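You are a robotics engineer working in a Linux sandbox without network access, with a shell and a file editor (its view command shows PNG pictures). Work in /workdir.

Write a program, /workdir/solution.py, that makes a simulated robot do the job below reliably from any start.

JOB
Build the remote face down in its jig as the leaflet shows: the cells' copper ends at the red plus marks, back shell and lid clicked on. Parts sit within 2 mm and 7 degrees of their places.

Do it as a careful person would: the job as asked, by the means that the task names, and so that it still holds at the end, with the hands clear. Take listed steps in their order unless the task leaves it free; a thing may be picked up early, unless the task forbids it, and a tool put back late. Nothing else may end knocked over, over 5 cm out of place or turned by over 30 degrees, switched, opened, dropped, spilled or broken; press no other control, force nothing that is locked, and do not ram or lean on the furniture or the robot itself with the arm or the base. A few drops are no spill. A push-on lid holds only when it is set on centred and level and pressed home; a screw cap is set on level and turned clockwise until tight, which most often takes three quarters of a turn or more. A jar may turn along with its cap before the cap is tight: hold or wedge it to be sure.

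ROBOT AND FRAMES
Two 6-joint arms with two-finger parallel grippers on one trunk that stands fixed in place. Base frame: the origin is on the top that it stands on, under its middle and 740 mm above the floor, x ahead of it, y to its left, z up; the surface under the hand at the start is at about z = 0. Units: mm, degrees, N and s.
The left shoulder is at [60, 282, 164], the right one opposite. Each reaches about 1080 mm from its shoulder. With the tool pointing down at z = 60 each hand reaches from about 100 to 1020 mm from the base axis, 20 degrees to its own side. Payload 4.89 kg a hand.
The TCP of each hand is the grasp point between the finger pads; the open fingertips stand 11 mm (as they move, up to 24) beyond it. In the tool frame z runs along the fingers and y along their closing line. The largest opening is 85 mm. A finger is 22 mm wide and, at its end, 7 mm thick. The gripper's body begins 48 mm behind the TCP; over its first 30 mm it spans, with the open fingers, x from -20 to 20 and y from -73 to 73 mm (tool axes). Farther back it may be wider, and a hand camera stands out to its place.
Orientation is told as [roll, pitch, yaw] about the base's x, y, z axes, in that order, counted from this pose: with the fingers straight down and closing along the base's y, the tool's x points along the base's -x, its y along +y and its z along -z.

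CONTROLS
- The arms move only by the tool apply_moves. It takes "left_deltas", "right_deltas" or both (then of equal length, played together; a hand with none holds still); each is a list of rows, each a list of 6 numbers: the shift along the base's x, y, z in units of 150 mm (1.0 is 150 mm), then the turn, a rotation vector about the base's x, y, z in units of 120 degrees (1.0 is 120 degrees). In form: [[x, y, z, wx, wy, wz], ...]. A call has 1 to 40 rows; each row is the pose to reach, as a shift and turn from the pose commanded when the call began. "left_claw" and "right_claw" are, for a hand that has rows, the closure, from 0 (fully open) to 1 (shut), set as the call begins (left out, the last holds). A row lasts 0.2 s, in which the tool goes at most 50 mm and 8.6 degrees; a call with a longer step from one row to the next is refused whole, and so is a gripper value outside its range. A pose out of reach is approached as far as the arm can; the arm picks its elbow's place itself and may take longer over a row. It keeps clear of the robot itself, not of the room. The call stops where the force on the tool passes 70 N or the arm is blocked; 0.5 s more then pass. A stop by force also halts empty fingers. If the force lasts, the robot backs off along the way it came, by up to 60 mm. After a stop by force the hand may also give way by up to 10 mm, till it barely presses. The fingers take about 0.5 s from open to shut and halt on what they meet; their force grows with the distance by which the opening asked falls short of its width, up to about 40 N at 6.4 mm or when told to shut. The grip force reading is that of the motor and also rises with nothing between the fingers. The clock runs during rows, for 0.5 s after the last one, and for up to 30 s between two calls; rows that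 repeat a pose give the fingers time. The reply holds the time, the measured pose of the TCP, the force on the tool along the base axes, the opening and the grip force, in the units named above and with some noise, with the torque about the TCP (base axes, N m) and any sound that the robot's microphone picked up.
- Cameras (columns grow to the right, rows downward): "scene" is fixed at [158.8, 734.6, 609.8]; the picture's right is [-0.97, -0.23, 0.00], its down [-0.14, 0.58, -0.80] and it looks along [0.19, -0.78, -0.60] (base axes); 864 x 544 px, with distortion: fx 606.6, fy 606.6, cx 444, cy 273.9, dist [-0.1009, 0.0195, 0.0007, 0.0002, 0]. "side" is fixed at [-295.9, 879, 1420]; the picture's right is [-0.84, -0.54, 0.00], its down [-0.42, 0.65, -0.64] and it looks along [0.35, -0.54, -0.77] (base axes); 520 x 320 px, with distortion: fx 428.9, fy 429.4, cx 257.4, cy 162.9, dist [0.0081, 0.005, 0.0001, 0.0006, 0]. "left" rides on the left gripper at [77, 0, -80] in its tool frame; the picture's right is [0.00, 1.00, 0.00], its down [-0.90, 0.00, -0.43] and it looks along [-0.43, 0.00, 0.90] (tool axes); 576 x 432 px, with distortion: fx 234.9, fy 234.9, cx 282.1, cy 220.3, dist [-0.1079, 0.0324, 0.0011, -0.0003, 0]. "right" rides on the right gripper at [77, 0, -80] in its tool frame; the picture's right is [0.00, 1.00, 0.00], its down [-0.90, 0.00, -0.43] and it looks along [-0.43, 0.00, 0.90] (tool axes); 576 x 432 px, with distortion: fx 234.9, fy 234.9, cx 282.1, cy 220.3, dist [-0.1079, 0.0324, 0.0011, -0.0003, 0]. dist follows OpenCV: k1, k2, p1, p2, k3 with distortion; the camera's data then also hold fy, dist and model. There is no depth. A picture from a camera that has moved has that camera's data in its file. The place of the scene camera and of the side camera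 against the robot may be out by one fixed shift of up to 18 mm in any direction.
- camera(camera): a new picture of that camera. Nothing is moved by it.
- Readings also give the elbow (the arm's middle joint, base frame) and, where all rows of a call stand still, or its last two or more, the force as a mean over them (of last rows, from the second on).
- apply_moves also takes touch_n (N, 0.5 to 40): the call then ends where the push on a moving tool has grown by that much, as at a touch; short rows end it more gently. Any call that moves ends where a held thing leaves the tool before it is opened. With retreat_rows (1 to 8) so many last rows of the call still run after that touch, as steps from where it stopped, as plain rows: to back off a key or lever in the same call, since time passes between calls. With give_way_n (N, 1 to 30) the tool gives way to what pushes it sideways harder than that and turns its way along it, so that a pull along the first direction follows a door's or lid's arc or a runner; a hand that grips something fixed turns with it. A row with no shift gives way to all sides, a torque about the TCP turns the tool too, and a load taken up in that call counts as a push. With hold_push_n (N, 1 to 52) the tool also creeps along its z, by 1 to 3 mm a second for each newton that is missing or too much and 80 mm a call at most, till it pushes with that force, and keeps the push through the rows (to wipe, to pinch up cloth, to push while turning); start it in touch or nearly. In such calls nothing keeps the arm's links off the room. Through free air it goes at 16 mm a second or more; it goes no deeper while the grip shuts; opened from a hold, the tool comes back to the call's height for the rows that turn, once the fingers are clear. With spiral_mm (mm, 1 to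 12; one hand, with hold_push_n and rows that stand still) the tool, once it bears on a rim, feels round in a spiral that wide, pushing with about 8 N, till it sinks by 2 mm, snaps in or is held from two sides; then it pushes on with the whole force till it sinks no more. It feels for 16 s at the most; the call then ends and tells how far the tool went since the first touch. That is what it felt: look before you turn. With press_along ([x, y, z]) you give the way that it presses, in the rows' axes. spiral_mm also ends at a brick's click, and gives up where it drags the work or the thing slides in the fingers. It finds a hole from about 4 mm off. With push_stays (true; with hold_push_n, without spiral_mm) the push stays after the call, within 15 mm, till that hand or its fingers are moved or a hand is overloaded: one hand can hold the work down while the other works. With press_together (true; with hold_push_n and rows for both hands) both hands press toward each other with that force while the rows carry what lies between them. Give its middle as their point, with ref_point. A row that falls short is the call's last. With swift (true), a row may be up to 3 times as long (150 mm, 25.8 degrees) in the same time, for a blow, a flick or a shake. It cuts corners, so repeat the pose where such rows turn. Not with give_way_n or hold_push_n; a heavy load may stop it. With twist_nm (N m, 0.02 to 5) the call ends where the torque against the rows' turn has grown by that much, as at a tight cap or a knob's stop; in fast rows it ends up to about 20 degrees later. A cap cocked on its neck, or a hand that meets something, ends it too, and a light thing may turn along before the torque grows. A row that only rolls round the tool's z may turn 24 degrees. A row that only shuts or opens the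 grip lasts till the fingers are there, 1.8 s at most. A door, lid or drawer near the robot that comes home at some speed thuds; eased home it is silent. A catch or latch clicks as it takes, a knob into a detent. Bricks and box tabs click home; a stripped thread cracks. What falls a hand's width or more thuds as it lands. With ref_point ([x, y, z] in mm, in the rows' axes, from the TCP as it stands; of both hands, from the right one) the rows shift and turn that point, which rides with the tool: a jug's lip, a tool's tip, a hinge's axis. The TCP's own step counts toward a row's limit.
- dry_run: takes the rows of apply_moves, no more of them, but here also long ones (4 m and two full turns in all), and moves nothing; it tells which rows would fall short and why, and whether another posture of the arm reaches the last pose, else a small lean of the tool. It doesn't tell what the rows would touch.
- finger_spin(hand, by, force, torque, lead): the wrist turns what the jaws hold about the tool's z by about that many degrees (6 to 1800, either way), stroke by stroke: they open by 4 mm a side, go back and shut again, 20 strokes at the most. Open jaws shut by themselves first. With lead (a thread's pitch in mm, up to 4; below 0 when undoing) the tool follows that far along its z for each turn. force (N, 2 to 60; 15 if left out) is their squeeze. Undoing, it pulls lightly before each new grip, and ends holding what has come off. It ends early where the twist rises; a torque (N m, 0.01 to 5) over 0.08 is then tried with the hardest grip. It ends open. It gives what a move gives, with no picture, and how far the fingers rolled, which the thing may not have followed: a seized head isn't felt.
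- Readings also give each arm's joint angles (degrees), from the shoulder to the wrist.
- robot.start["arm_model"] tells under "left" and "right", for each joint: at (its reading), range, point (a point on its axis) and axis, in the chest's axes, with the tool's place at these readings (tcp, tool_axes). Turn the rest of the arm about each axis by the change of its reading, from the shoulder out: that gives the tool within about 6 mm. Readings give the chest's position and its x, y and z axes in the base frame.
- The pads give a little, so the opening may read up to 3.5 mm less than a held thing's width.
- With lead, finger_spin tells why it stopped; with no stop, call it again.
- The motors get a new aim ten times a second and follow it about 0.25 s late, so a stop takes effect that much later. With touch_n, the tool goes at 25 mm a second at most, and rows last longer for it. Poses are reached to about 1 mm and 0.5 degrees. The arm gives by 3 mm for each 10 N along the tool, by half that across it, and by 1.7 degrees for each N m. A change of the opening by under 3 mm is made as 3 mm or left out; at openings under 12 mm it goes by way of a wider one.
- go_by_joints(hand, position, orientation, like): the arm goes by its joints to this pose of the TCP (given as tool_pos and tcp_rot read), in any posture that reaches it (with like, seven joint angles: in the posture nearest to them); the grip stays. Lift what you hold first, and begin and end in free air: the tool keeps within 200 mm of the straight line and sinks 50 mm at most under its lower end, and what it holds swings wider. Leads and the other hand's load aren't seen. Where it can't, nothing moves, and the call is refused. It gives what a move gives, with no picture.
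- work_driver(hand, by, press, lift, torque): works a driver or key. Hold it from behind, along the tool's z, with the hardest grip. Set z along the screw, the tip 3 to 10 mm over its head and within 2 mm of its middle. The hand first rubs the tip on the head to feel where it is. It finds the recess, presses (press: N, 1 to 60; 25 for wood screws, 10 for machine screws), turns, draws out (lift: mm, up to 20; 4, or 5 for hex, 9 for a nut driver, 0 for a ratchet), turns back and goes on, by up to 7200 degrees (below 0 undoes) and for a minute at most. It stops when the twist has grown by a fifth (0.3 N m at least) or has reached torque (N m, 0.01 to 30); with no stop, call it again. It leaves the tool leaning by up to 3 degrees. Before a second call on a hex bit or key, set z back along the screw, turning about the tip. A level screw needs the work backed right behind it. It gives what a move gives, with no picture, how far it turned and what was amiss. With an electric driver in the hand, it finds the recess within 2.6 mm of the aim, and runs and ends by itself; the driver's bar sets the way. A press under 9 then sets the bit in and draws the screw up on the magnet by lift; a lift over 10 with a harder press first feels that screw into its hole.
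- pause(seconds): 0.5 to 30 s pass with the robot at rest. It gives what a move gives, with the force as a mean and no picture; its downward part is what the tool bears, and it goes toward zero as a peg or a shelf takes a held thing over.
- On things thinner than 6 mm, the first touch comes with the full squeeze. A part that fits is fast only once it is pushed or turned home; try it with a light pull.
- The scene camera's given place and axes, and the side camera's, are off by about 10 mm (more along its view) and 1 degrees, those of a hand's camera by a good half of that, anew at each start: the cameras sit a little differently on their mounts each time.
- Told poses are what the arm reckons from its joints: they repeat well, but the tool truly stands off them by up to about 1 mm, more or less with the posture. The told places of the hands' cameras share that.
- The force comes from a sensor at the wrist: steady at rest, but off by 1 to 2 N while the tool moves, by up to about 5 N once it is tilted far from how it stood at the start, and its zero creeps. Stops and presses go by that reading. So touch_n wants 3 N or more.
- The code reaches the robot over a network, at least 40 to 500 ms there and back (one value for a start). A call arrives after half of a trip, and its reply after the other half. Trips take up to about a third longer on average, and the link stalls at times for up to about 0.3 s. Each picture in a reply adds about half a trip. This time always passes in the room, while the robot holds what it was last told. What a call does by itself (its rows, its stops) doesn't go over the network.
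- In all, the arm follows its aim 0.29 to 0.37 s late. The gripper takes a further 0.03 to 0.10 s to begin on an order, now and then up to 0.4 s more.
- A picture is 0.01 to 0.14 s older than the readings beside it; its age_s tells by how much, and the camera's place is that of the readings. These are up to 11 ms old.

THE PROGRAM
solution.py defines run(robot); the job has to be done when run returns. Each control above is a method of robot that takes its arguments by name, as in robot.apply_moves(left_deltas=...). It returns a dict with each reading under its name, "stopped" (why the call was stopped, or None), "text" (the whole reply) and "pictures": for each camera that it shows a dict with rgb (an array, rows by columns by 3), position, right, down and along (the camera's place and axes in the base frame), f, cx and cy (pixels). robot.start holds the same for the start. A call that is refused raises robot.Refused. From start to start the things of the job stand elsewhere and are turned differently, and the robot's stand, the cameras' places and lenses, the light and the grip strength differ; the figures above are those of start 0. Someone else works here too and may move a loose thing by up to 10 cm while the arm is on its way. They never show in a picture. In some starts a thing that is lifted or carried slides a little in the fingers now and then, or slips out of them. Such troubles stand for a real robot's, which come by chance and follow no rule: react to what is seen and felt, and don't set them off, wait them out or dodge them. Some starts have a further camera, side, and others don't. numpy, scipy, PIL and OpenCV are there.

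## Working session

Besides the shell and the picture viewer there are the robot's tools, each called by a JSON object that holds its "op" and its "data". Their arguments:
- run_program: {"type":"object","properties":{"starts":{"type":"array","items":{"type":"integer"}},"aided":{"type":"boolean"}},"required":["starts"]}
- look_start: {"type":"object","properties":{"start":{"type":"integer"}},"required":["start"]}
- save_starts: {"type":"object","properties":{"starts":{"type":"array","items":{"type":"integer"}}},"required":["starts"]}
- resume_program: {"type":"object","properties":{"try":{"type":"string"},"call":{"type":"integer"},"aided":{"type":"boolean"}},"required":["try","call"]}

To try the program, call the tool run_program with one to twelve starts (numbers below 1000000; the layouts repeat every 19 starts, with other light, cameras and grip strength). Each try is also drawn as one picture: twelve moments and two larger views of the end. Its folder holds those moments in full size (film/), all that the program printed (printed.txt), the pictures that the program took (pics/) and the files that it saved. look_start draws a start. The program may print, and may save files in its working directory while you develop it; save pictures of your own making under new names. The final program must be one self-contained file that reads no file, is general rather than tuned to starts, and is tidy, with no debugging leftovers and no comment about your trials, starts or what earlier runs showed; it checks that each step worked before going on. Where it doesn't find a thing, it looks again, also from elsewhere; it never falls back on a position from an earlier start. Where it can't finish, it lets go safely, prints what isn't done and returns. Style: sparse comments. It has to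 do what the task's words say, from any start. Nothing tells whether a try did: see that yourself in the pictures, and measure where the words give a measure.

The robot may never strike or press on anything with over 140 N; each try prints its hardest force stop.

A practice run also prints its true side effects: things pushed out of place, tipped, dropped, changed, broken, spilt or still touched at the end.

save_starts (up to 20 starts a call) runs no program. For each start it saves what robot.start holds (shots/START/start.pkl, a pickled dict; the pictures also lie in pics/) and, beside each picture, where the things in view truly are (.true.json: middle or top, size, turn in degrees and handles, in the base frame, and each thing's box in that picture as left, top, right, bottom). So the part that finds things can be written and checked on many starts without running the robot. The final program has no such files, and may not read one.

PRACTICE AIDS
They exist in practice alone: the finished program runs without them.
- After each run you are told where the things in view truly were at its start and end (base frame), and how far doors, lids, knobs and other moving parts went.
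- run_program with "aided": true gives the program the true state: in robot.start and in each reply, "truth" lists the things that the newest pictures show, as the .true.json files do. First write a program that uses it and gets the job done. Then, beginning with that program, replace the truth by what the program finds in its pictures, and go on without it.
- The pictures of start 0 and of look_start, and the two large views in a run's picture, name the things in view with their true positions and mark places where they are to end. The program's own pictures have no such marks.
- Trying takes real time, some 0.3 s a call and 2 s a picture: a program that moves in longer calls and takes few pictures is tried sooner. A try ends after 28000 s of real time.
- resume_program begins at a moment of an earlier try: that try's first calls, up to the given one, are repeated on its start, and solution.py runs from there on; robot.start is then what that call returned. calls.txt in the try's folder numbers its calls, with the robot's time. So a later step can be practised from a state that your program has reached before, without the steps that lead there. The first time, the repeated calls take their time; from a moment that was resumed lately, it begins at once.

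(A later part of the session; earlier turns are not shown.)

```bash
cd /workdir && cat src/p1_geometry.py src/p2_models.py
```

```text
"""Builds the remote in its jig with two arms, guided by the hand cameras and by touch.

Lengths are in mm and angles in degrees. Poses are 4x4 matrices.
"""
import functools
import itertools

import cv2
import numpy as np
from scipy import ndimage
from scipy.spatial.transform import Rotation


# ---------------------------------------------------------------- geometry

def pose(x=0.0, y=0.0, z=0.0, yaw=0.0, pitch=0.0, roll=0.0):
    T = np.eye(4)
    T[:3, :3] = Rotation.from_euler('xyz', [roll, pitch, yaw], degrees=True).as_matrix()
    T[:3, 3] = x, y, z
    return T


def twist(v):
    """Poses from shifts and rotation vectors, (..., 6)."""
    v = np.asarray(v, float)
    T = np.zeros(v.shape[:-1] + (4, 4))
    T[..., :3, :3] = Rotation.from_rotvec(v[..., 3:], degrees=True).as_matrix()
    T[..., :3, 3] = v[..., :3]
    T[..., 3, 3] = 1
    return T


def untwist(T):
    return np.r_[T[:3, 3], Rotation.from_matrix(T[:3, :3]).as_rotvec(degrees=True)]


def inv(T):
    return np.linalg.inv(T)


def apply(T, points):
    return np.asarray(points, float) @ T[:3, :3].T + T[:3, 3]


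def carry(poses, points):
    """The points at each of many poses."""
    return points @ poses[:, :3, :3].transpose(0, 2, 1) + poses[:, None, :3, 3]


def shifted(T, x=0.0, y=0.0, z=0.0):
    return pose(x, y, z) @ T


def wrap(angle):
    return (angle + 180.0) % 360.0 - 180.0


def norm(v):
    return np.linalg.norm(v, axis=-1)


def first(items):
    return items[0]


def yaw_of(T):
    return np.degrees(np.arctan2(T[1, 0] - T[0, 1], T[0, 0] + T[1, 1]))


def tilt_of(T):
    return np.degrees(np.arccos(np.clip(T[2, 2], -1, 1)))


def turn_between(A, B):
    return norm(untwist(inv(A) @ B)[3:])


def levelled(T):
    return pose(*T[:3, 3], yaw_of(T))


DOWN = pose(pitch=180)
CAMERA_LEAN = 25.5
NOMINAL_MOUNT = pose(77, 0, -80, pitch=-CAMERA_LEAN) @ pose(yaw=90)
PAD_HALF, PAD_THICK = 11.0, 6.6
FULL_OPENING = 85.2


def tip_reach(opening):
    """How far the fingertips stand beyond the TCP."""
    return np.interp(opening, [0, 12.5, 17.2, 25.2, 38.5, 51.2, 60, 68.5, 77, 85.2],
                     [24.0, 24.5, 24.55, 24.25, 23.15, 21.15, 19.25, 17.05, 14.3, 11.1])


def mirrored(boxes, xs=(1,), ys=(1, -1)):
    return [sorted((b[0] * i, b[1] * i)) + sorted((b[2] * j, b[3] * j)) + list(b[4:])
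            for b in boxes for i in xs for j in ys]


def gripper_boxes(opening):
    """The gripper in its tool frame, as boxes (x0, x1, y0, y1, z0, z1)."""
    y, tip = opening / 2, tip_reach(opening)
    return np.array(mirrored([[-PAD_HALF, PAD_HALF, y, y + PAD_THICK, tip - 38, tip],
                              [-8, 8, y, y + 13.5, tip - 38, tip - 4.5],
                              [-19.5, 19.5, y + 1, y + 17, tip - 50, tip - 33],
                              [-15, 15, y + 1, y + 35, tip - 58, tip - 36],
                              [-20, 20, min(y, 12), 74, -70, tip - 52],
                              [-38, 38, 0, 45, -150, -52]]))


def blocked(points, eye, boxes, shrink=0.2):
    """Which points the boxes hide from the eye."""
    if not len(boxes):
        return np.zeros(len(points), bool)
    ray = (eye - points)[:, None] + 1e-9
    a = (boxes[:, 0::2] + shrink - points[:, None]) / ray
    b = (boxes[:, 1::2] - shrink - points[:, None]) / ray
    near, far = np.minimum(a, b).max(2), np.maximum(a, b).min(2)
    return ((far > np.maximum(near, 0)) & (near < 1)).any(1)


def distance_to(points, boxes):
    """Signed distance from each point to the nearest box."""
    d = np.maximum(boxes[:, 0::2] - points[:, None], points[:, None] - boxes[:, 1::2])
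    return (norm(np.maximum(d, 0)) + np.minimum(d.max(2), 0)).min(1)


class Stuck(Exception):
    """A step could not be done this time."""


# ---------------------------------------------------------------- models of the parts
# A part's x axis points to the remote's infrared end, its z axis up as it lies in the jig.

def line(a, b, gap=0.0, radius=0.0):
    """Edge samples: point, direction, facing normal, and the radius of a round outline."""
    a, b = np.array(a, float), np.array(b, float)
    length = norm(b - a)
    n = int(np.clip((length - 2 * gap) / 1.3, 1, 36))
    t = gap + (np.arange(n) + 0.5) / n * (length - 2 * gap)
    return [np.r_[a + s * (b - a) / length, (b - a) / length, 0, 0, 0, radius] for s in t]


def rectangle(x, y, z, half_x, half_y, gap=0.6):
    corners = [(x + i * half_x, y + j * half_y, z) for i, j in ((1, 1), (-1, 1), (-1, -1), (1, -1))]
    return [e for k in range(4) for e in line(corners[k - 1], corners[k], gap)]


def uprights(xs, half_y, z0, z1):
    return [e for x in xs for y in (-half_y, half_y) for e in line((x, y, z0), (x, y, z1), 0.8)]


def compass(n):
    angles = np.arange(n) * 2 * np.pi / n
    return np.c_[np.cos(angles), np.sin(angles)]


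def circle(x, y, z, radius, n=8):
    return [np.r_[x + radius * c, y + radius * s, z, -s, c, 0, 0, 0, 0, 0] for c, s in compass(n)]


def hoop(x, radius):
    return [np.r_[x, radius * c, radius * s, 0, -s, c, 0, c, s, 0] for c, s in compass(24)]


def both_sides(edges, xs=(1,)):
    return [e * np.r_[[i, j, 1] * 3, 1] for e in edges for i in xs for j in (1, -1)]


def plus_mark(x, y, z):
    arm = both_sides(line((1.2, 0.6, 0), (2.9, 0.6, 0)) + line((0.6, 1.2, 0), (0.6, 2.9, 0)), (1, -1))
    return [e + np.r_[x, y, z, np.zeros(7)] for e in arm * 3]


def patch(x0, x1, y0, y1, z, nx=3, ny=3):
    return [(x, y, z) for x in np.linspace(x0, x1, nx) for y in np.linspace(y0, y1, ny)]


def ring(half_x, half_y, z):
    return patch(-half_x, half_x, -half_y, half_y, z, 6, 2) + patch(-half_x, half_x, -half_y, half_y, z, 2, 6)


def outline(colour, half_x, half_y, height, margin):
    """Probes that expect the colour just inside a box's outline and not just outside it."""
    return [(colour, 1, ring(half_x - margin, half_y - margin, height)),
            (colour, -1, ring(half_x + margin, half_y + margin, height), ring(half_x + margin, half_y + margin, 0))]


def flat_outline(colour, half_y, height):
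    """The same for a thin part that lies on its face."""
    inside, outside = ([(0, y, x + height / 2) for x, y, _ in ring(height / 2 + m, half_y + m, 0)] for m in (-2, 3.5))
    return [(colour, 1, inside), (colour, -0.5, outside), ('ground', -0.5, inside), ('ground', 0.5, outside)]


class Model:
    """Edges for exact fits, boxes for hiding and collisions, colour probes for searches.

    A probe is (colour, weight, points[, points]); of paired points the poorer match counts.
    The rests are poses, on the table or raised, from which searches start. Thin parts may also lie flat.
    """

    def __init__(self, name, edges, boxes, probes=(), rests=(pose(),), symmetric=False, flat_probes=()):
        self.name, self.rests = name, rests
        self.edges = np.array(edges, float).reshape(-1, 10)
        self.boxes = np.array(boxes, float).reshape(-1, 6)
        self.probes, self.flat_probes = ([(p[0], p[1], np.array(p[2:], float)) for p in group] for group in (probes, flat_probes))
        self.low, self.high = self.boxes[:, 0::2].min(0), self.boxes[:, 1::2].max(0)
        self.middle = (self.low + self.high) / 2
        self.corners = np.array(list(itertools.product(*zip(self.low, self.high))))
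        self.symmetries = [pose(), pose(yaw=180)][:1 + symmetric]

    def lies_flat(self, T):
        return bool(self.flat_probes) and abs(T[2, 0]) > 0.7

    def probes_for(self, T):
        return self.flat_probes if self.lies_flat(T) else self.probes

    def half_turned(self, T, axis):
        return T @ pose(*self.middle, **{axis: 180}) @ pose(*-self.middle)


KEYS = [((i - 1.5) * 12.5, (j - 1) * 12.5) for i in range(4) for j in range(3)]

JIG = Model(
    'front shell',
    both_sides(line((61, 32.75, 13), (84, 32.75, 13), 0.6) + line((84, 13.7, 13), (84, 32.75, 13), 0.6)
               + line((61, 25.6, 13), (61, 32.75, 13), 0.6) + line((77, 13.7, 13), (84, 13.7, 13), 0.6)
               + line((84, 13.7, 4.6), (84, 32.75, 4.6), 0.6) + line((61, 25.6, 4.6), (61, 32.75, 4.6), 0.6)
               + uprights((61, 84), 32.75, 4.6, 13), (1, -1))
    + rectangle(0, 0, 4.6, 104.5, 34.2, 2)
    + [e for x, y in KEYS for e in rectangle(x - 31.2, y, 11, 3.5, 5, 2)]
    + rectangle(9, 0, 11, 4.8, 11.3, 2) + rectangle(45, 0, 11, 15.4, 14.4, 2),
    [[-104.5, 104.5, -34.2, 34.2, 0, 4.6], [-76.4, 76.4, -25.2, 25.2, 9, 11]]
    + mirrored([[61, 84, 25.3, 32.75, 4.6, 13], [76.8, 84, 13.7, 32.75, 4.6, 13]], (1, -1))
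    + mirrored([[-76.4, 76.4, 23.2, 25.2, 9, 16], [74.5, 76.4, 8.3, 25.2, 9, 16], [-76.4, -74.5, -1, 25.2, 9, 16],
                [24.7, 65.3, 17.3, 19.3, 9, 14], [24.7, 26.7, -1, 19.3, 9, 14], [63.3, 65.3, -1, 19.3, 9, 14],
                [69.3, 71.3, 5, 13.4, 9, 16], [18, 23, 10.5, 15.5, 9, 16.1], [-65.5, -60.5, 9.5, 14.5, 9, 16.1]]),
    [('navy', 2, [(i * x, j * y, 13) for i in (1, -1) for j in (1, -1)
                  for x, y in ((64, 29), (70, 29), (76, 29), (81, 29), (80.5, 22), (80.5, 16.5))]),
     ('navy', -1, [(i * x, j * y, 13) for i in (1, -1) for j in (1, -1) for x, y in ((54, 29), (92, 22), (70, 19), (81, 5))]),
     ('neutral', 1, patch(-100, 100, -8, 8, 8, 9, 2))])

DISPLAY = Model(
    'display', rectangle(0, 0, 4.3, 18, 17) + rectangle(0, 0, 0, 18, 17) + rectangle(-15.25, 0, 4.8, 1.75, 14),
    [[-18, 18, -17, 17, 0, 4.3]],
    [('pink', 1, patch(-15.2, -15.2, -12.5, 12.5, 4.6, 1, 8)), ('neutral', 1, patch(-10, 15.5, -14.5, 14.5, 4.3, 4, 4)),
     ('neutral', -0.5, ring(20.5, 19.5, 4.3), ring(20.5, 19.5, 0))], [pose(z=17), pose()])

MAT = Model(
    'key mat',
    rectangle(0, 0, 3.3, 25, 19, 3) + rectangle(0, 0, 0, 25, 19, 3) + [e for x, y in KEYS for e in circle(x, y, 3.5, 1.75)],
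    [[-25, 25, -19, 19, 0, 3.3], [-22, 22, -17, 17, -3, 0]],
    outline('neutral', 25, 19, 3.3, 2.5)
    + [('spot', 1, [(x, y, 3.4) for x, y in KEYS]), ('spot', -1, patch(-12.5, 12.5, -6.25, 6.25, 3.3, 3, 2))],
    [pose(z=20), pose(z=3)], symmetric=True)

BUTTON = Model(
    'power button', rectangle(0, 0, 4, 6.5, 14, 2) + rectangle(0, 0, 0, 6.5, 14, 2) + circle(0, 0, 4.2, 1.75, 12),
    [[-6.4, 6.4, -13.8, 13.8, 0, 4], [-4.5, 4.5, -11, 11, -4, 0]],
    outline('orange', 6.4, 13.8, 4, 2) + [('spot', 0.3, [(0, 0, 4.1)])], [pose(z=21), pose(z=4)], symmetric=True)

WINDOW_PROFILE = [(-2.3, 0), (-2.3, 11), (0.1, 11), (0.1, 8), (1.9, 8), (2.3, 3), (2.3, 0)]
WINDOW = Model(
    'red window',
    both_sides([e for z in (0, 11.5) for a, b in zip(WINDOW_PROFILE, WINDOW_PROFILE[1:]) for e in line((*a, z), (*b, z), 0.2)])
    + uprights((-2.3, 0.1), 11, 0, 11.5) + uprights((1.9,), 8, 0, 11.5),
    [[-2.3, 0.1, -11, 11, 0, 11.5], [-1, 1.9, -8, 8, 0, 11.5], [-1, 2.3, -3, 3, 0, 11.5]],
    [('red', 1, patch(-1.2, 1.2, -7, 7, 11.5, 2, 4) + patch(-1.1, -1.1, -10, 10, 11.5, 1, 2) + patch(0, 0, -7, 7, 5, 1, 4)),
     ('red', -0.7, ring(4.8, 13.5, 11.5), ring(4.8, 13.5, 0)),
     ('ground', -0.5, patch(-1.2, 1.2, -7, 7, 11.5, 2, 4)), ('ground', 0.4, patch(-5, 5, -14, 14, 11.5, 2, 2))],
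    [pose(), pose(z=8), pose(z=2.3, pitch=90), pose(z=2.3, pitch=-90)], flat_probes=flat_outline('red', 11, 11.5))

BOARD = Model(
    'circuit board',
    rectangle(0, 0, 1.6, 67, 20, 2) + rectangle(0, 0, 0, 67, 20, 2) + both_sides(rectangle(-15, 9.5, 1.8, 3.25, 3.25) * 2)
    + circle(21.5, -13, 1.6, 1.8) + circle(-62, 12, 1.6, 1.8) + circle(3, 0, 9.6, 6, 24) + rectangle(38.5, 0, 3, 5.8, 5.8),
    [[-67, 67, -20, 20, 0, 1.6], [-2, 8, -5, 5, 1, 9.6], [32.7, 44.3, -5.8, 5.8, 1, 3]],
    outline('green', 67, 20, 1.6, 3)
    + [('green', -0.5, patch(-15, -15, -9.5, 9.5, 1.8, 1, 2) + patch(36, 41, -3, 3, 3, 2, 2) + [(3, 0, 9.6)]),
       ('green', 0.5, patch(15, 15, -12, 12, 1.6, 1, 2) + patch(-41, -36, -3, 3, 1.6, 2, 2))], [pose(z=17), pose(z=2)])

BACK = Model(
    'back shell',
    both_sides(line((-15.8, 25.2, 17.5), (76.4, 25.2, 17.5), 1) + line((-76.4, 25.2, 8.3), (-16, 25.2, 8.3), 1)
               + line((-76.4, 25.2, 0), (76.4, 25.2, 0), 1) + line((76.4, 0, 17.5), (76.4, 25.2, 17.5), 0.6)
               + line((-15.8, 0, 17.5), (-15.8, 25.2, 17.5), 0.6) + line((-76.4, 0, 8.3), (-76.4, 25.2, 8.3), 0.6)
               + line((-76.4, 0, 0), (-76.4, 25.2, 0), 0.6) + line((76.4, 8.3, 0), (76.4, 25.2, 0), 0.6))
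    + uprights((76.4,), 25.2, 0, 17.5) + uprights((-76.4,), 25.2, 0, 8.3)
    + plus_mark(-36, 9.5, 5.1) + plus_mark(-52, -9.5, 5.1),
    [[-15.8, 76.4, -25.2, 25.2, 0, 17.5], [-76.4, 0, -25.2, 25.2, 0, 5], [-76.4, -74.4, -25.2, 25.2, 0, 8.3],
     [-21.5, -15, -23, 23, 0, 14.7], [-72, -64.3, -17, 17, 0, 10.7], [-70, 70, -23, 23, -4, 0]]
    + mirrored([[-76.4, 0, 23.2, 25.2, 0, 8.3]]
               + [[x - 2.2, x + 2.2, y - 1, y + 1, 0, 10] for x in (-58, -30) for y in (2.9, 16.1)]),
    [('neutral', 1, patch(-12, 73, -22, 22, 17.5, 7, 3) + patch(-73, -26, -21, 21, 7, 4, 2)),
     ('neutral', -1, ring(80.4, 29.2, 17.5), ring(80.4, 29.2, 0)),
     ('spot', 0.4, [(-36, 9.5, 5), (-52, -9.5, 5)]), ('spot', -0.4, patch(0, 66, -15, 15, 17.5, 6, 2))],
    [pose(z=12), pose(z=4)])

PLATE = Model(
    'contact plate', rectangle(0, 0, 10.5, 1.0, 14.7) + rectangle(0, 0, 0, 1.5, 15),
    [[-1.5, 1.5, -15, 15, 0, 10.5]],
    [('spot', 1, patch(0, 0, -13, 13, 10.5, 1, 10)), ('ground', -0.8, patch(0, 0, -13, 13, 10.5, 1, 10)),
     ('ground', 0.5, patch(-5.5, 5.5, -12, 12, 10.5, 2, 4) + patch(0, 0, -19, 19, 10.5, 1, 2)),
     ('spot', -0.5, patch(0, 0, -19, 19, 10.5, 1, 2) + patch(0, 0, -23, 23, 10.5, 1, 2)),
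     ('spot', -0.7, ring(7, 20, 10.5), ring(7, 20, 0))],
    [pose(), pose(z=8), pose(z=1.5, pitch=90)], symmetric=True, flat_probes=flat_outline('neutral', 15, 10.5))

CELL = Model(
    'cell', line((-22, 0, 0), (21, 0, 0), 1, 5.1) + line((-22, 0, 0), (21, 0, 0), 1, -5.1)
    + [e for x in (-21.5, 12.0, 21.0) for e in hoop(x, 5.1)],
    [[-22.1, 22.1, -3.6, 3.6, -3.6, 3.6], [-22.1, 22.1, -5.1, 5.1, -0.1, 0.1], [-22.1, 22.1, -0.1, 0.1, -5.1, 5.1]],
    [('copper', 1, patch(15, 19, -2.5, 2.5, 1, 3, 3)), ('neutral', 0.6, patch(-18, 8, -3, 3, 1, 7, 2)),
     ('dark', 0.6, patch(-18, 8, -3.5, 3.5, 0, 7, 2)), ('dark', -0.6, patch(-18, 8, -9, 9, 0, 7, 2)),
     ('copper', -0.4, patch(15, 19, -9, 9, 0, 2, 2) + [(27, 0, 0)])], [pose(z=19), pose(z=5.1)])

LID = Model(
    'battery lid',
    rectangle(0, 0, 9.2, 30, 25.1, 1) + both_sides(line((-30, 25.1, 0), (30, 25.1, 0), 1) + line((-30, 0, 0), (-30, 25.1, 0), 1))
    + uprights((-30, 30), 25.1, 0, 9.2) + [e for x in (17.4, 20, 22.6) for e in line((x, -9, 9.2), (x, 9, 9.2), 1)],
    [[-30, 30, -25.1, 25.1, 0, 9.2], [-25, 25, -23, 23, -3.8, 0]],
    outline('blue', 30, 25.1, 9.2, 2.5), [pose(z=3.8)])

LEAFLET = Model(
    'leaflet', [], [[-210, 210, -97 + 0.51 * z, 97, z, z + 15] for z in range(0, 265, 15)],
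    [('neutral', 1, [(x, -96 + 0.51 * z, z) for x in np.linspace(-200, 200, 11) for z in (10, 40)]),
     ('table', 1, patch(-200, 200, -107, -107, 0, 11, 1)), ('table', 0.7, patch(-222, 222, -96, -90, 0, 2, 3))])


def finger_model(opening):
    y, tip = opening / 2, tip_reach(opening)
    edges = line((-PAD_HALF, y, tip - 34), (-PAD_HALF, y, tip - 4)) + line((-7, y, tip), (7, y, tip)) * 2
    return Model('fingers', both_sides(edges), gripper_boxes(opening)[:2])
```

```bash
cd /workdir && cat src/p3_vision.py
```

```text
# ---------------------------------------------------------------- vision

# Colours are logarithms of red / green, blue / green and green. The ranges are counted from the table's colour.
TABLE_HUE = np.array([-0.23, -0.14])
COLOURS = {
    'table': ((-0.07, -0.07, -1.0), (0.07, 0.07, 0.6)),
    'neutral': ((0.13, 0.09, -3.0), (0.3, 0.25, 2.0)),
    'dark': ((0.05, -0.05, -9.0), (0.4, 0.35, -0.8)),
    'navy': ((-0.5, 0.38, -1.5), (0.1, 1.2, 0.2)),
    'blue': ((-0.12, 0.26, -0.7), (0.1, 0.5, 1.0)),
    'wood': ((0.42, -0.38, -1.3), (0.58, -0.13, 0.6)),
    'green': ((-3.0, -1.5, -1.5), (-0.03, -0.09, 1.0)),
    'orange': ((0.68, -3.0, -1.0), (1.5, -0.38, 1.0)),
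    'copper': ((0.64, -1.5, -1.5), (1.1, -0.22, 0.5)),
    'pink': ((0.48, 0.27, -1.2), (1.3, 0.8, 0.6)),
    'red': ((0.42, 0.06, -3.0), (3.0, 0.6, 0.6)),
}
COLOUR_FADE = np.array([0.08, 0.08, 0.35])
GRID = 4


class View:
    """A picture of a hand camera with the hand's pose."""

    def __init__(self, picture, hand):
        self.hand, self.tool, self.opening = hand, hand.tool, hand.opening
        self.picture = picture
        self.rgb = picture['rgb'].astype(np.float32)
        self.gripper = gripper_boxes(self.opening)
        self.grid = np.mgrid[GRID // 2:self.rgb.shape[0]:GRID, GRID // 2:self.rgb.shape[1]:GRID][::-1].transpose(1, 2, 0)
        self.maps = {}

    @property
    def camera(self):
        return self.tool @ self.hand.mount

    def project(self, points, camera=None):
        C = self.camera if camera is None else camera
        p = (points - C[:3, 3]) @ C[:3, :3]
        depth = np.maximum(p[..., 2], 1e-3)
        x, y = np.clip(p[..., 0] / depth, -2, 2), np.clip(p[..., 1] / depth, -2, 2)
        k1, k2, p1, p2, k3 = self.picture['dist']
        r = x * x + y * y
        s = 1 + r * (k1 + r * (k2 + r * k3))
        return np.stack([self.picture['f'] * (x * s + 2 * p1 * x * y + p2 * (r + 2 * x * x)) + self.picture['cx'],
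                         self.picture['fy'] * (y * s + p1 * (r + 2 * y * y) + 2 * p2 * x * y) + self.picture['cy']], -1)

    def on_plane(self, pixels, z):
        p = self.picture
        K = np.array([[p['f'], 0, p['cx']], [0, p['fy'], p['cy']], [0, 0, 1]])
        flat = cv2.undistortPoints(np.array(pixels, float).reshape(-1, 1, 2), K, np.array(p['dist']))[:, 0]
        rays = np.c_[flat, np.ones(len(flat))] @ self.camera[:3, :3].T
        eye = self.camera[:3, 3]
        return eye + rays * ((eye[2] - z) / np.maximum(-rays[:, 2], 0.05))[:, None]

    def hidden(self, points, T, boxes):
        to_local = inv(T)
        return blocked(apply(to_local, points), apply(to_local, self.camera[:3, 3]), boxes)

    def colours(self):
        red, green, blue = np.log(cv2.GaussianBlur(self.rgb, (0, 0), 0.7) + 3).transpose(2, 0, 1)
        colours = np.dstack([red - green, blue - green, green])
        table = colours[(abs(colours[..., :2] - TABLE_HUE) < 0.1).all(2)]
        return colours - (np.median(table, 0) if len(table) > 5000 else np.r_[TABLE_HUE, np.median(green)]).astype(np.float32)

    def mask(self, chosen):
        return cv2.resize(chosen.reshape(self.grid.shape[:2]).astype(np.float32), self.rgb.shape[1::-1])

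    def past_fingers(self):
        hidden = self.hidden(self.on_plane(self.grid, 10), self.tool, self.gripper[:-2] + [-1, 1] * 3)
        return self.mask(~hidden & (self.grid[..., 1].ravel() < 0.9 * len(self.rgb)))

    def free(self):
        """Where the picture shows the bench, and neither the fingers nor the leaflet or a wall."""
        room, ground = self.hand.room, self.on_plane(self.grid, 10)
        if room.leaflet is None:
            return self.past_fingers
        behind = self.hidden(ground, room.leaflet, LEAFLET.boxes[::2] + [-8, 8, -5, 0, 0, 15])
        return self.past_fingers * self.mask(room.holds(ground) & ~behind)

    def likeness(self, colour, blur=0.0):
        """From 0 to 1, how well each pixel has the colour; a 'spot' is anything small that stands out."""
        if (colour, blur) not in self.maps:
            if blur:
                like = cv2.GaussianBlur(self.likeness(colour), (0, 0), blur)
            elif colour == 'ground':
                like = np.maximum(self.likeness('table'), self.likeness('wood'))
            elif colour == 'spot':
                fine = self.colours * np.float32([2.5, 2.5, 1])
                around = (cv2.medianBlur(np.clip(fine * 32 + 128.5, 0, 255).astype(np.uint8), 17) - np.float32(128)) / 32
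                like = np.clip((norm(fine - around) - 0.12) / 0.25, 0, 1)
            else:
                low, high = COLOURS[colour]
                like = np.clip(1 - np.maximum(low - self.colours, self.colours - high) / COLOUR_FADE, 0, 1).prod(2)
            self.maps[colour, blur] = like.astype(np.float32)
        return self.maps[colour, blur]

    def sample(self, image, points):
        pixel = self.project(points).astype(np.float32)
        return cv2.remap(image, pixel[..., 0], pixel[..., 1], cv2.INTER_LINEAR)

    def match(self, model, poses, blur=0.7, masked=True):
        """How well the colours fit the model at each of the poses, 1 at best."""
        total, probes = 0, model.probes_for(poses[0])
        for colour, weight, points in probes:
            world = [carry(poses, p) for p in points]
            like = np.minimum.reduce([self.sample(self.likeness(colour, blur), w) for w in world])
            seen = self.sample(self.free if masked else self.past_fingers, world[0])
            total = total + weight * (like * seen).sum(1) / np.maximum(seen.sum(1), 0.7 * seen.shape[1])
        return total / sum(max(0, probe[1]) for probe in probes)

    def visible_edges(self, model, T, screens=()):
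        """The model's edge samples that are in sight: point, pixel and direction in the picture."""
        point, along, facing, radius = np.split(model.edges, [3, 6, 9], axis=1)
        ray = apply(inv(T), self.camera[:3, 3]) - point
        side = np.cross(along, ray)
        point = point + radius * side / norm(side)[:, None]
        world = apply(T, point)
        pixel = self.project(world)
        tangent = self.project(apply(T, point + 0.1 * along)) - pixel
        seen = (pixel > 10).all(1) & (pixel < np.array(self.rgb.shape[1::-1]) - 10).all(1) & (norm(tangent) > 0.03)
        seen &= (facing * ray).sum(1) >= 0.25 * norm(facing) * norm(ray)
        seen &= ~self.hidden(world, T, model.boxes)
        if model.name != 'fingers':
            seen &= ~self.hidden(world, self.tool, self.gripper + [-0.7, 0.7, 0, 0, 0, 0.5])
        for other, at in screens:
            seen &= ~self.hidden(world, at, other.boxes + [-0.5, 0.5] * 3)
        return point[seen], pixel[seen], tangent[seen] / norm(tangent[seen])[:, None]

    def gradients(self):
        smooth = cv2.GaussianBlur(self.rgb, (0, 0), 0.9)
        scale = 8 * (cv2.blur(smooth.mean(2), (7, 7)) + 0.3 * self.rgb.mean())[..., None]
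        x, y = (cv2.Sobel(smooth, cv2.CV_32F, *order) / scale for order in ((1, 0), (0, 1)))
        return np.dstack([(y * y).sum(2), -2 * (x * y).sum(2), (x * x).sum(2)])

    def edge_match(self, edges, poses):
        """For each pose, the share of the given edge samples that fall on an edge running their way."""
        point, (tx, ty) = edges[0], edges[2].T
        if len(point) < 5:
            return np.zeros(len(poses))
        energy = self.sample(self.gradients, carry(poses, point))
        across = (energy * np.c_[tx * tx, tx * ty, ty * ty]).sum(2)
        slope = np.sqrt(np.maximum(2 * across - energy[..., 0] - energy[..., 2], 0))
        return (slope / (slope + 0.1)).mean(1)

    def find_edges(self, model, T, reach, screens=()):
        """For the model's visible edge samples: point, nearest edge pixel, edge normal and weight."""
        point, pixel, tangent = self.visible_edges(model, T, screens)
        if not len(point):
            return point, pixel, tangent, np.zeros(0)
        normal = tangent[:, ::-1] * [1, -1]
        offsets = np.arange(-reach - 1, reach + 1.01, 0.25)
        profile = 0
        for k in (-1, 0, 1):
            at = (pixel[:, None] + normal[:, None] * offsets[:, None] + k * tangent[:, None]).astype(np.float32)
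            profile = profile + cv2.remap(self.rgb, at[..., 0], at[..., 1], cv2.INTER_CUBIC) / 3
        slope = 4 * norm(ndimage.gaussian_filter1d(profile, 2.0, axis=1, order=1, mode='nearest'))
        slope /= profile.mean((1, 2))[:, None] + 0.3 * self.rgb.mean()
        inner = offsets[1:-1]
        peak = (slope[:, 1:-1] >= slope[:, :-2]) & (slope[:, 1:-1] > slope[:, 2:]) & (abs(inner) <= reach)
        merit = peak * slope[:, 1:-1] * np.exp(-0.5 * (inner / (0.6 * reach)) ** 2)
        best = merit.argmax(1) + 1
        a, b, c = (slope[np.arange(len(best)), best + k] for k in (-1, 0, 1))
        shift = offsets[best] + 0.125 * np.clip((a - c) / np.minimum(a - 2 * b + c, -1e-9), -1, 1)
        return point, pixel + normal * shift[:, None], normal, (merit.max(1) > 0) * np.clip((b - 0.03) / 0.15, 0, 1)

    def edge_errors(self, found, T, camera=None):
        point, pixel, normal, _ = found
        return ((self.project(apply(T, point), camera) - pixel) * normal).sum(1)


def solve(errors, weights, x, spread, scale, rounds=3):
    """Robust Gauss-Newton steps with a prior around zero; returns the solution and its covariance."""
    prior = 0.5 / np.asarray(spread, float) ** 2
    for _ in range(rounds):
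        e = errors(x)
        J = np.array([(errors(x + 1e-3 * d) - e) * 1e3 for d in np.eye(len(x))]).T
        w = weights / (1 + (e / scale) ** 2)
        H = J.T @ (J * w[:, None]) + np.diag(prior)
        x = x - np.linalg.solve(H, J.T @ (w * e) + prior * x)
    return x, inv(H)


def varied(model, T, axes):
    """A function that shifts T along the axes and turns it about the model's middle."""
    frame = axes.copy()
    frame[:3, 3] = apply(T, model.middle)
    local = inv(frame) @ T
    return lambda x: frame @ twist(x) @ local


def fit_edges(model, guess, views, spread, screens=(), axes=pose(), reaches=(3, 2, 1.5, 1.5)):
    """Refines a pose; also returns the share of the visible edges that lie where the model has them."""
    at, x = varied(model, guess, axes), np.zeros(6)
    for reach in reaches:
        found = [view.find_edges(model, at(x), reach, screens) for view in views]
        weights = np.concatenate([f[3] for f in found])
        if weights.sum() < 5:
            return guess, 0.0

        def errors(x):
            T = at(x)
            return np.concatenate([view.edge_errors(f, T) for view, f in zip(views, found)])
        x, _ = solve(errors, weights, x, spread, max(0.35, reach / 4), 2)
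    return at(x), float(np.mean(weights * np.exp(-0.5 * (errors(x) / 0.5) ** 2)))


def climb(model, guess, score, spread, axes=pose(), rounds=5):
    """Random search for a better pose."""
    at, x, random = varied(model, guess, axes), np.zeros(6), np.random.default_rng(0)
    for k in range(rounds):
        tries = x + random.normal(size=(300, 6)) * spread * 0.6 ** k
        tries[0] = x
        x = tries[score(at(tries)).argmax()]
    return at(x)


def refine(model, guess, views, spread, screens=()):
    """Brings a rough pose onto the part by colours and edges; returns a score, 2 at best, and the pose."""
    edges = [view.visible_edges(model, guess, screens) for view in views]
    T = climb(model, guess, lambda poses: sum(view.match(model, poses) + view.edge_match(e, poses)
                                              for view, e in zip(views, edges)), np.array(spread) * (np.array(spread) > 0.6))
    T, quality = fit_edges(model, T, views, spread, screens)
    return quality + np.mean([view.match(model, T[None])[0] for view in views]), T


def search(model, view, handicap=None, count=3):
    """Rough poses at which the colours anywhere in the picture suit the model best."""
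    turns = twist(np.outer(np.arange(0, 360 / len(model.symmetries), 7.5), np.eye(6)[5]))
    starts, scores = [], []
    for rest in model.rests:
        colour, _, points = model.probes_for(rest)[0]
        anchor = points[0][norm(points[0] - model.middle).argmin()]
        like = cv2.dilate(view.likeness(colour, 0.7) * view.free, np.ones((GRID, GRID)))
        pixels = view.grid[like[view.grid[..., 1], view.grid[..., 0]] > 0.45]
        if not len(pixels):
            continue
        seeds, spacing = view.on_plane(pixels, apply(rest, anchor)[2]), 2.0
        while len(seeds) * len(turns) > 30000:
            spacing *= 1.1
            seeds = seeds[np.unique(np.round(seeds[:, :2] / spacing), axis=0, return_index=True)[1]]
        poses = np.repeat((turns @ rest)[None], len(seeds), 0)
        poses[..., :3, 3] += seeds[:, None] - carry(turns @ rest, anchor[None])[:, 0]
        starts.append(poses.reshape(-1, 4, 4))
        scores.append(view.match(model, starts[-1], 1.5))
    if not starts:
        return []
    starts, scores, found = np.concatenate(starts), np.concatenate(scores), []
    starts, scores = starts[scores > 0.2], scores[scores > 0.2]
    middles = carry(starts, model.middle[None])[:, 0]
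    if handicap:
        scores = scores - 0.5 * handicap(middles)
    pixels = view.project(middles)
    while len(found) < count and (scores > 0).any():
        best = scores.argmax()
        found.append(climb(model, starts[best], lambda poses: view.match(model, poses), np.array([4, 4, 0, 0, 0, 4]), rounds=4))
        scores[norm(pixels - pixels[best]) < 0.6 * norm(view.project(apply(found[-1], model.corners)) - pixels[best]).max()] = 0
    return found


def at_rest(model, T, rest, eye):
    """The pose that looks like T from the eye, but lies as the rest does."""
    middle, level = apply(T, model.middle), apply(rest, model.middle)
    U = pose(yaw=np.degrees(np.arctan2(-T[0, 1], T[1, 1]))) @ rest
    return shifted(U, *(eye + (middle - eye) * (eye[2] - level[2]) / (eye[2] - middle[2]) - apply(U, model.middle)))


def settle_on(model, guess, views, screens=()):
    """The best of the ways in which the part may lie at about this place, as (score, pose)."""
    eye, flat = views[0].camera[:3, 3], model.lies_flat(guess)
    guesses = [guess] if flat or len(model.symmetries) > 1 else [guess, model.half_turned(guess, 'yaw')]
    fits = [refine(model, at_rest(model, T, rest, eye), views, [2, 2, 0.4, 0.4, 0.4, 3], screens)
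            for T in guesses for rest in model.rests if model.lies_flat(rest) == flat]
    for T in guesses + [max(fits, key=first)[1]]:
        score, T = refine(model, T, views, [3, 3, 3, 4, 4, 4], screens)
        fits.append((score - (0.06 if len(views) > 1 and not flat else 0.15), T))
    score, T = max(fits, key=first)
    if flat and T[:3, 2] @ guess[:3, 2] < 0:
        T = model.half_turned(T, 'roll')
    return score, T


def track(model, held, view):
    """How a held part sits in the fingers now, given how it sat before."""
    guess, firm = view.tool @ held, [1, 0.5, 0.5, 0.7, 2, 1.5]
    T, quality = fit_edges(model, guess, [view], firm, axes=view.tool)
    edges = view.visible_edges(model, guess)
    slid = climb(model, guess, lambda poses: view.edge_match(edges, poses) + 0.3 * view.match(model, poses),
                 np.array([4, 0, 3, 0, 7, 0]), view.tool)
    slid, better = fit_edges(model, slid, [view], [1, 0.5, 1, 0.7, 2, 1.5], axes=view.tool)
    return (inv(view.tool) @ slid, better) if better > quality + 0.1 else (inv(view.tool) @ T, quality)


def cramped(model, T, view):
    """Whether something stands close to the foot of a part that lies flat."""
    points = apply(T, [(0, y, -z) for y in np.linspace(-20, 20, 9) for z in (5, 9, 13, 17)])[None]
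    ground, seen = view.sample(view.likeness('table' if T[2, 3] < 7 else 'wood'), points), view.sample(view.free, points)
    return ((1 - ground) * seen).mean() > 0.1


def table_points(view):
    bare = cv2.erode(view.likeness('table', 2), np.ones((3, 3)))
    points = view.on_plane(view.grid[bare[view.grid[..., 1], view.grid[..., 0]] > 0.6], 0)
    return points[points[:, 0] > 100]


def find_leaflet(views):
    def score(poses):
        return sum(view.match(LEAFLET, poses, 1.5, masked=False) for view in views)
    poses = twist([(x, y, 0, 0, 0, yaw) for x in range(480, 720, 8) for y in range(-300, 301, 20) for yaw in range(-130, -49, 4)])
    return climb(LEAFLET, poses[score(poses).argmax()], score, np.array([5, 12, 0, 0, 0, 2]))


def find_jig(view, guesses):
    fits = [refine(JIG, U, [view], [5, 5, 5, 2, 2, 2]) for T in guesses for U in (T, JIG.half_turned(T, 'yaw'))]
    return max(fits, key=first, default=(0, None))


def fit_mount(hand, views, jig_poses):
    """Finds how the camera truly sits on the hand, from views of the jig and of the fingers."""
    jig = pose(*np.mean([T[:2, 3] for T in jig_poses], 0), 0, yaw_of(jig_poses[0]))
    spread = [20, 20, 0.4, 0.1, 0.1, 5, 10, 10, 10, 2, 2, 2]
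    x = np.zeros(12)
    jig_edges = [view.find_edges(JIG, T, 1.5) for view, T in zip(views, jig_poses)]
    finger_edges = []
    for scale, reach in ((30, 0), (3, 0), (0.7, 3), (0.5, 2), (0.35, 1.5), (0.35, 1.5)):
        if reach:
            jig_edges = [view.find_edges(JIG, jig @ twist(x[:6]), reach) for view in views]
            finger_edges = [view.find_edges(finger_model(view.opening), view.tool, reach) for view in views]

        def errors(x):
            T, mount = jig @ twist(x[:6]), NOMINAL_MOUNT @ twist(x[6:])
            return np.concatenate([v.edge_errors(f, T, v.tool @ mount) for v, f in zip(views, jig_edges)]
                                  + [v.edge_errors(f, v.tool, v.tool @ mount) for v, f in zip(views, finger_edges)])
        weights = np.concatenate([f[3] for f in jig_edges + finger_edges])
        x, _ = solve(errors, weights, x, spread, scale)
        hand.mount = NOMINAL_MOUNT @ twist(x[6:])
    return jig @ twist(x[:6]), float(np.mean(weights * np.exp(-0.5 * (errors(x) / 0.5) ** 2)))
```

```bash
cd /workdir && cat src/p4_motion.py
```

```text
# ---------------------------------------------------------------- arms

SHOULDER_Z, UPPER_ARM, FOREARM, WRIST_LENGTH, WRIST_OFFSET = 164.0, 425.0, 392.0, 242.0, 134.0
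ROW_SHIFT, ROW_TURN = 40.0, 8.0
TRAVEL_Z = 47.0
DETOURS = [(0, 0, 0), (70, 0, 0), (-70, 0, 0), (150, 0, 0), (-150, 0, 0), (0, 0, 150), (70, 0, 200), (-100, 0, 200)]


def tool_at(x, y, z, yaw=0.0, lean=0.0):
    """A tool pose; a positive lean swings the fingers toward the camera's side."""
    return pose(x, y, z, yaw, lean) @ DOWN


def split_turn(T):
    """A tool's turn about the vertical, and the tilt (rotation vector) that remains."""
    upright = T @ DOWN
    yaw = yaw_of(upright)
    return yaw, untwist(pose(yaw=-yaw) @ upright)[3:]


def chain(a, b, radius, n):
    return np.c_[np.linspace(a, b, n), np.full(n, radius)]


def backed(T, distance):
    """A tool pose drawn back along its own axis."""
    return T @ pose(z=-distance)


MAST = np.vstack([chain((0, 0, 20), (0, 0, 100), 60, 3), chain((0, 0, 130), (0, 0, 700), -2, 30),
                  chain((-60, 0, 130), (-60, 0, 1000), 20, 30)])


class Link:
    """Passes calls to the robot and keeps its newest readings."""

    def __init__(self, robot):
        self.robot = robot
        self.readings = dict(robot.start)

    def call(self, control, **arguments):
        try:
            reply = getattr(self.robot, control)(**arguments)
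        except self.robot.Refused as refusal:
            raise Stuck(f'{control} was refused: {refusal}')
        self.readings.update(reply)
        return reply


class Room:
    """What the arms must keep clear of. Until it has been seen, they stay close to their bases."""

    def __init__(self):
        self.left, self.right, self.front = 650.0, -545.0, 690.0
        self.leaflet = None

    def holds(self, points):
        x, y = points[:, 0], points[:, 1]
        return (x > 20) & (x < self.front) & (y > self.right) & (y < self.left)

    def clearance(self, balls):
        p, radius = balls[:, :3], balls[:, 3]
        if self.leaflet is None:
            leaflet = distance_to(p, np.array([[430, 800, -500, 500, 0, 270.0]]))
        else:
            leaflet = distance_to(apply(inv(self.leaflet), p), LEAFLET.boxes)
        return (np.minimum.reduce([p[:, 1] - self.right, self.front - p[:, 0], leaflet]) - radius).min()


class Hand:
    def __init__(self, link, room, name):
        self.link, self.room, self.name = link, room, name
        self.side = 1 if name == 'left' else -1
        self.base = np.array(link.readings['arm_model'][name]['point'][0][:2])
        self.mount = NOMINAL_MOUNT.copy()
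        self.other = None
        self.load = None
        self.rest = pose(*self.base, 0, -62 * self.side) @ tool_at(235, -WRIST_OFFSET * self.side, 700)

    def read(self, what):
        return np.array(self.link.readings[f'{self.name}_{what}'], float)

    @property
    def tool(self):
        roll, pitch, yaw = self.read('tcp_rot')
        return pose(*self.read('tool_pos'), yaw, pitch, roll) @ DOWN

    @property
    def opening(self):
        return float(self.read('gripper_width'))

    def heading(self, T):
        d = T[:2, 3] - WRIST_LENGTH * T[:2, 2] - self.base
        return np.degrees(np.arctan2(d[1], d[0]) + self.side * np.arcsin(min(1.0, WRIST_OFFSET / norm(d))))

    def wrist_turn(self, T):
        return wrap(split_turn(T)[0] - self.heading(T))

    def arm_balls(self, T):
        """Balls (x, y, z, radius) that cover the arm with its tool at T, or None out of reach."""
        h = np.radians(self.heading(T))
        ahead, inward = np.array([np.cos(h), np.sin(h), 0]), self.side * np.array([np.sin(h), -np.cos(h), 0])
        shoulder = np.r_[self.base, SHOULDER_Z]
        wrist = T[:3, 3] - WRIST_LENGTH * T[:3, 2]
        link = self.side * np.cross(inward, T[:3, 2])
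        knuckle = wrist - 100 * link / norm(link)
        out, up = (knuckle - shoulder) @ ahead, knuckle[2] - SHOULDER_Z
        span = np.hypot(out, up)
        roll = np.degrees(np.arctan2(link @ T[:3, 1], -link @ T[:3, 0]))
        if span > UPPER_ARM + FOREARM - 6 or norm(wrist[:2] - self.base) < 242 or abs(roll) > 170 or norm(link) < 0.25:
            return None
        lift = np.arctan2(out, up) - np.arccos((UPPER_ARM ** 2 + span ** 2 - FOREARM ** 2) / (2 * UPPER_ARM * span))
        elbow = shoulder + UPPER_ARM * (np.sin(lift) * ahead + [0, 0, np.cos(lift)])
        end = knuckle - WRIST_OFFSET * inward
        return np.vstack([chain(shoulder - [0, 0, 140], shoulder + [0, 0, 20], 62, 4),
                          chain(shoulder, shoulder + 155 * inward, 60, 4),
                          chain(shoulder + 138 * inward, elbow + 138 * inward, 50, 8),
                          chain(elbow + 25 * inward, elbow + 147 * inward, 58, 3), chain(elbow, end, 42, 8),
                          chain(end - 15 * inward, knuckle, 42, 4), chain(knuckle, wrist, 42, 3),
                          chain(wrist - 20 * T[:3, 2], T[:3, 3] - 80 * T[:3, 2], 42, 5)])

    def hand_balls(self, T, opening):
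        y, tip = opening / 2, tip_reach(opening)
        balls = [(77, 0, -92, 32), (45, 0, -105, 30)]
        for s in (1, -1):
            balls += [(0, s * (y + 4), tip - 8, 13), (0, s * (y + 8), tip - 28, 16), (0, s * (y + 14), tip - 48, 22),
                      (0, s * (y / 2 + 28), -50, 24)]
        if self.load:
            model, held = self.load
            balls += [(*p, 3) for p in apply(held, model.corners)]
        balls = np.array(balls, float)
        return np.c_[apply(T, balls[:, :3]), balls[:, 3]]

    def clearance(self, T, opening=None, other_at=None):
        """Room to spare with the tool at T; below zero where the pose can't be taken."""
        arm = self.arm_balls(T)
        if arm is None:
            return -np.inf
        balls = np.vstack([arm, self.hand_balls(T, self.opening if opening is None else opening)])
        other = self.other.arm_balls(self.other.tool if other_at is None else other_at)
        body = MAST if other is None else np.vstack([MAST, other])
        between = norm(balls[:, None, :3] - body[:, :3]) - balls[:, None, 3] - body[:, 3]
        return min(self.room.clearance(balls), between.min(), (arm[8:-5, 2] - arm[8:-5, 3]).min() - 25)

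    def between(self, A, B, step=ROW_SHIFT, turn=ROW_TURN, detour=(0, 0, 0)):
        """Poses from A to B; the wrist turns the way that keeps it off its stop."""
        (yaw_a, tilt_a), (yaw_b, tilt_b) = split_turn(A), split_turn(B)
        way, swing = B[:3, 3] - A[:3, 3], wrap(yaw_b - yaw_a)
        if norm(way[:2]) > 30 or abs(swing) > 10:
            swing = self.heading(B) + self.wrist_turn(B) - self.heading(A) - self.wrist_turn(A)
        t = np.linspace(0, 1, 101)[:, None]
        curve = A[:3, 3] + t * way + np.sin(np.pi * t) * detour
        speed = 100 * norm(np.diff(curve, axis=0)).max()
        n = int(np.ceil(max(speed / step, np.hypot(swing, norm(tilt_b - tilt_a)) / turn, 1)))
        return [pose(*(A[:3, 3] + t * way + np.sin(np.pi * t) * np.array(detour)), yaw_a + t * swing)
                @ twist(np.r_[0, 0, 0, tilt_a + t * (tilt_b - tilt_a)]) @ DOWN for t in np.arange(1, n + 1) / n]

    def raised(self, T):
        """T, lifted till the fingers and their load pass over everything that lies on the table."""
        lowest = apply(T, [[x, y, tip_reach(0)] for x in (-11, 11) for y in (-20, 20)])[:, 2].min()
        if self.load:
            lowest = min(lowest, apply(T @ self.load[1], self.load[0].corners)[:, 2].min())
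        return shifted(T, z=max(0.0, TRAVEL_Z - lowest))

    def route(self, goal, start=None, other_at=None, opening=None):
        """Poses that lead up, across and down to the goal, or None where every way is blocked."""
        start = self.tool if start is None else start
        A, B = self.raised(start), self.raised(goal)
        step = ROW_SHIFT * (0.6 if self.load else 1)
        ends = min(self.clearance(T, opening, other_at) for T in (A, B))
        best, most = None, min(0.0, self.clearance(A, opening, other_at) - 1)
        for detour in DETOURS:
            across = self.between(A, B, step, detour=detour)
            room = min(self.clearance(T, opening, other_at) for T in across)
            if room > most:
                best, most = across, room
            if room >= min(25, ends - 3):
                break
        if best is None:
            return None
        up = self.between(start, A, 15) if A[2, 3] > start[2, 3] + 0.5 else []
        down = self.between(B, goal, 15) if B[2, 3] > goal[2, 3] + 0.01 else []
        return up + best + down

    @staticmethod
    def rows(start, poses):
        return [[*((T[:3, 3] - start[:3, 3]) / 150), *(untwist(T @ inv(start))[3:] / 120)] for T in poses]

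    def reaches(self, *routes):
        """Asks the robot whether the arm gets along these routes."""
        poses = [T for route in routes for T in route[::-max(1, len(route) // 8)][::-1]]
        rows = self.rows(self.tool, poses)
        return 'every row is in reach' in self.link.call('dry_run', **{self.name + '_deltas': rows})['text']

    def play(self, poses, opening=None, **options):
        """Runs through the poses; returns why it was stopped, or None."""
        if opening is not None:
            options[self.name + '_claw'] = float(np.clip(1 - opening / FULL_OPENING, 0, 1))
        start = self.tool
        for i in range(0, len(poses), 40):
            chunk = poses[i:i + 40]
            reply = self.link.call('apply_moves', **{self.name + '_deltas': self.rows(start, chunk)}, **options)
            if reply['stopped']:
                return reply['stopped']
            start = chunk[-1]
        return None

    def follow(self, poses, opening=None):
        stopped = self.play(poses + poses[-1:], opening)
        if stopped:
            raise Stuck(stopped)
        if norm(self.tool[:3, 3] - poses[-1][:3, 3]) > 6:
            raise Stuck(f'the {self.name} arm fell short')

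    def move(self, goal, step=15.0, opening=None):
        self.follow(self.between(self.tool, goal, step), opening)

    def travel(self, goal, opening=None):
        poses = self.route(goal, opening=opening)
        if poses is None:
            raise Stuck(f'the {self.name} arm has no free way')
        self.follow(poses, opening)

    def feel(self, goal, force, step=3.0, opening=None):
        """Moves till the push has grown by the force; tells whether it has."""
        stopped = self.play(self.between(self.tool, goal, step) + [goal], opening, touch_n=force)
        if stopped and 'as much as was asked' not in stopped:
            raise Stuck(stopped)
        return bool(stopped)

    def grip(self, opening):
        self.play([self.tool] * 2, opening)

    def look(self):
        return View(self.link.call('camera', camera=self.name)['pictures'][self.name], self)

    def looking_at(self, target, distance, yaw=0.0, lean=CAMERA_LEAN):
        """The tool pose that has the target on the camera's axis."""
        T = tool_at(0, 0, 0, yaw, lean)
        return shifted(T, *(target - apply(T @ self.mount, [0, 0, distance])))
```

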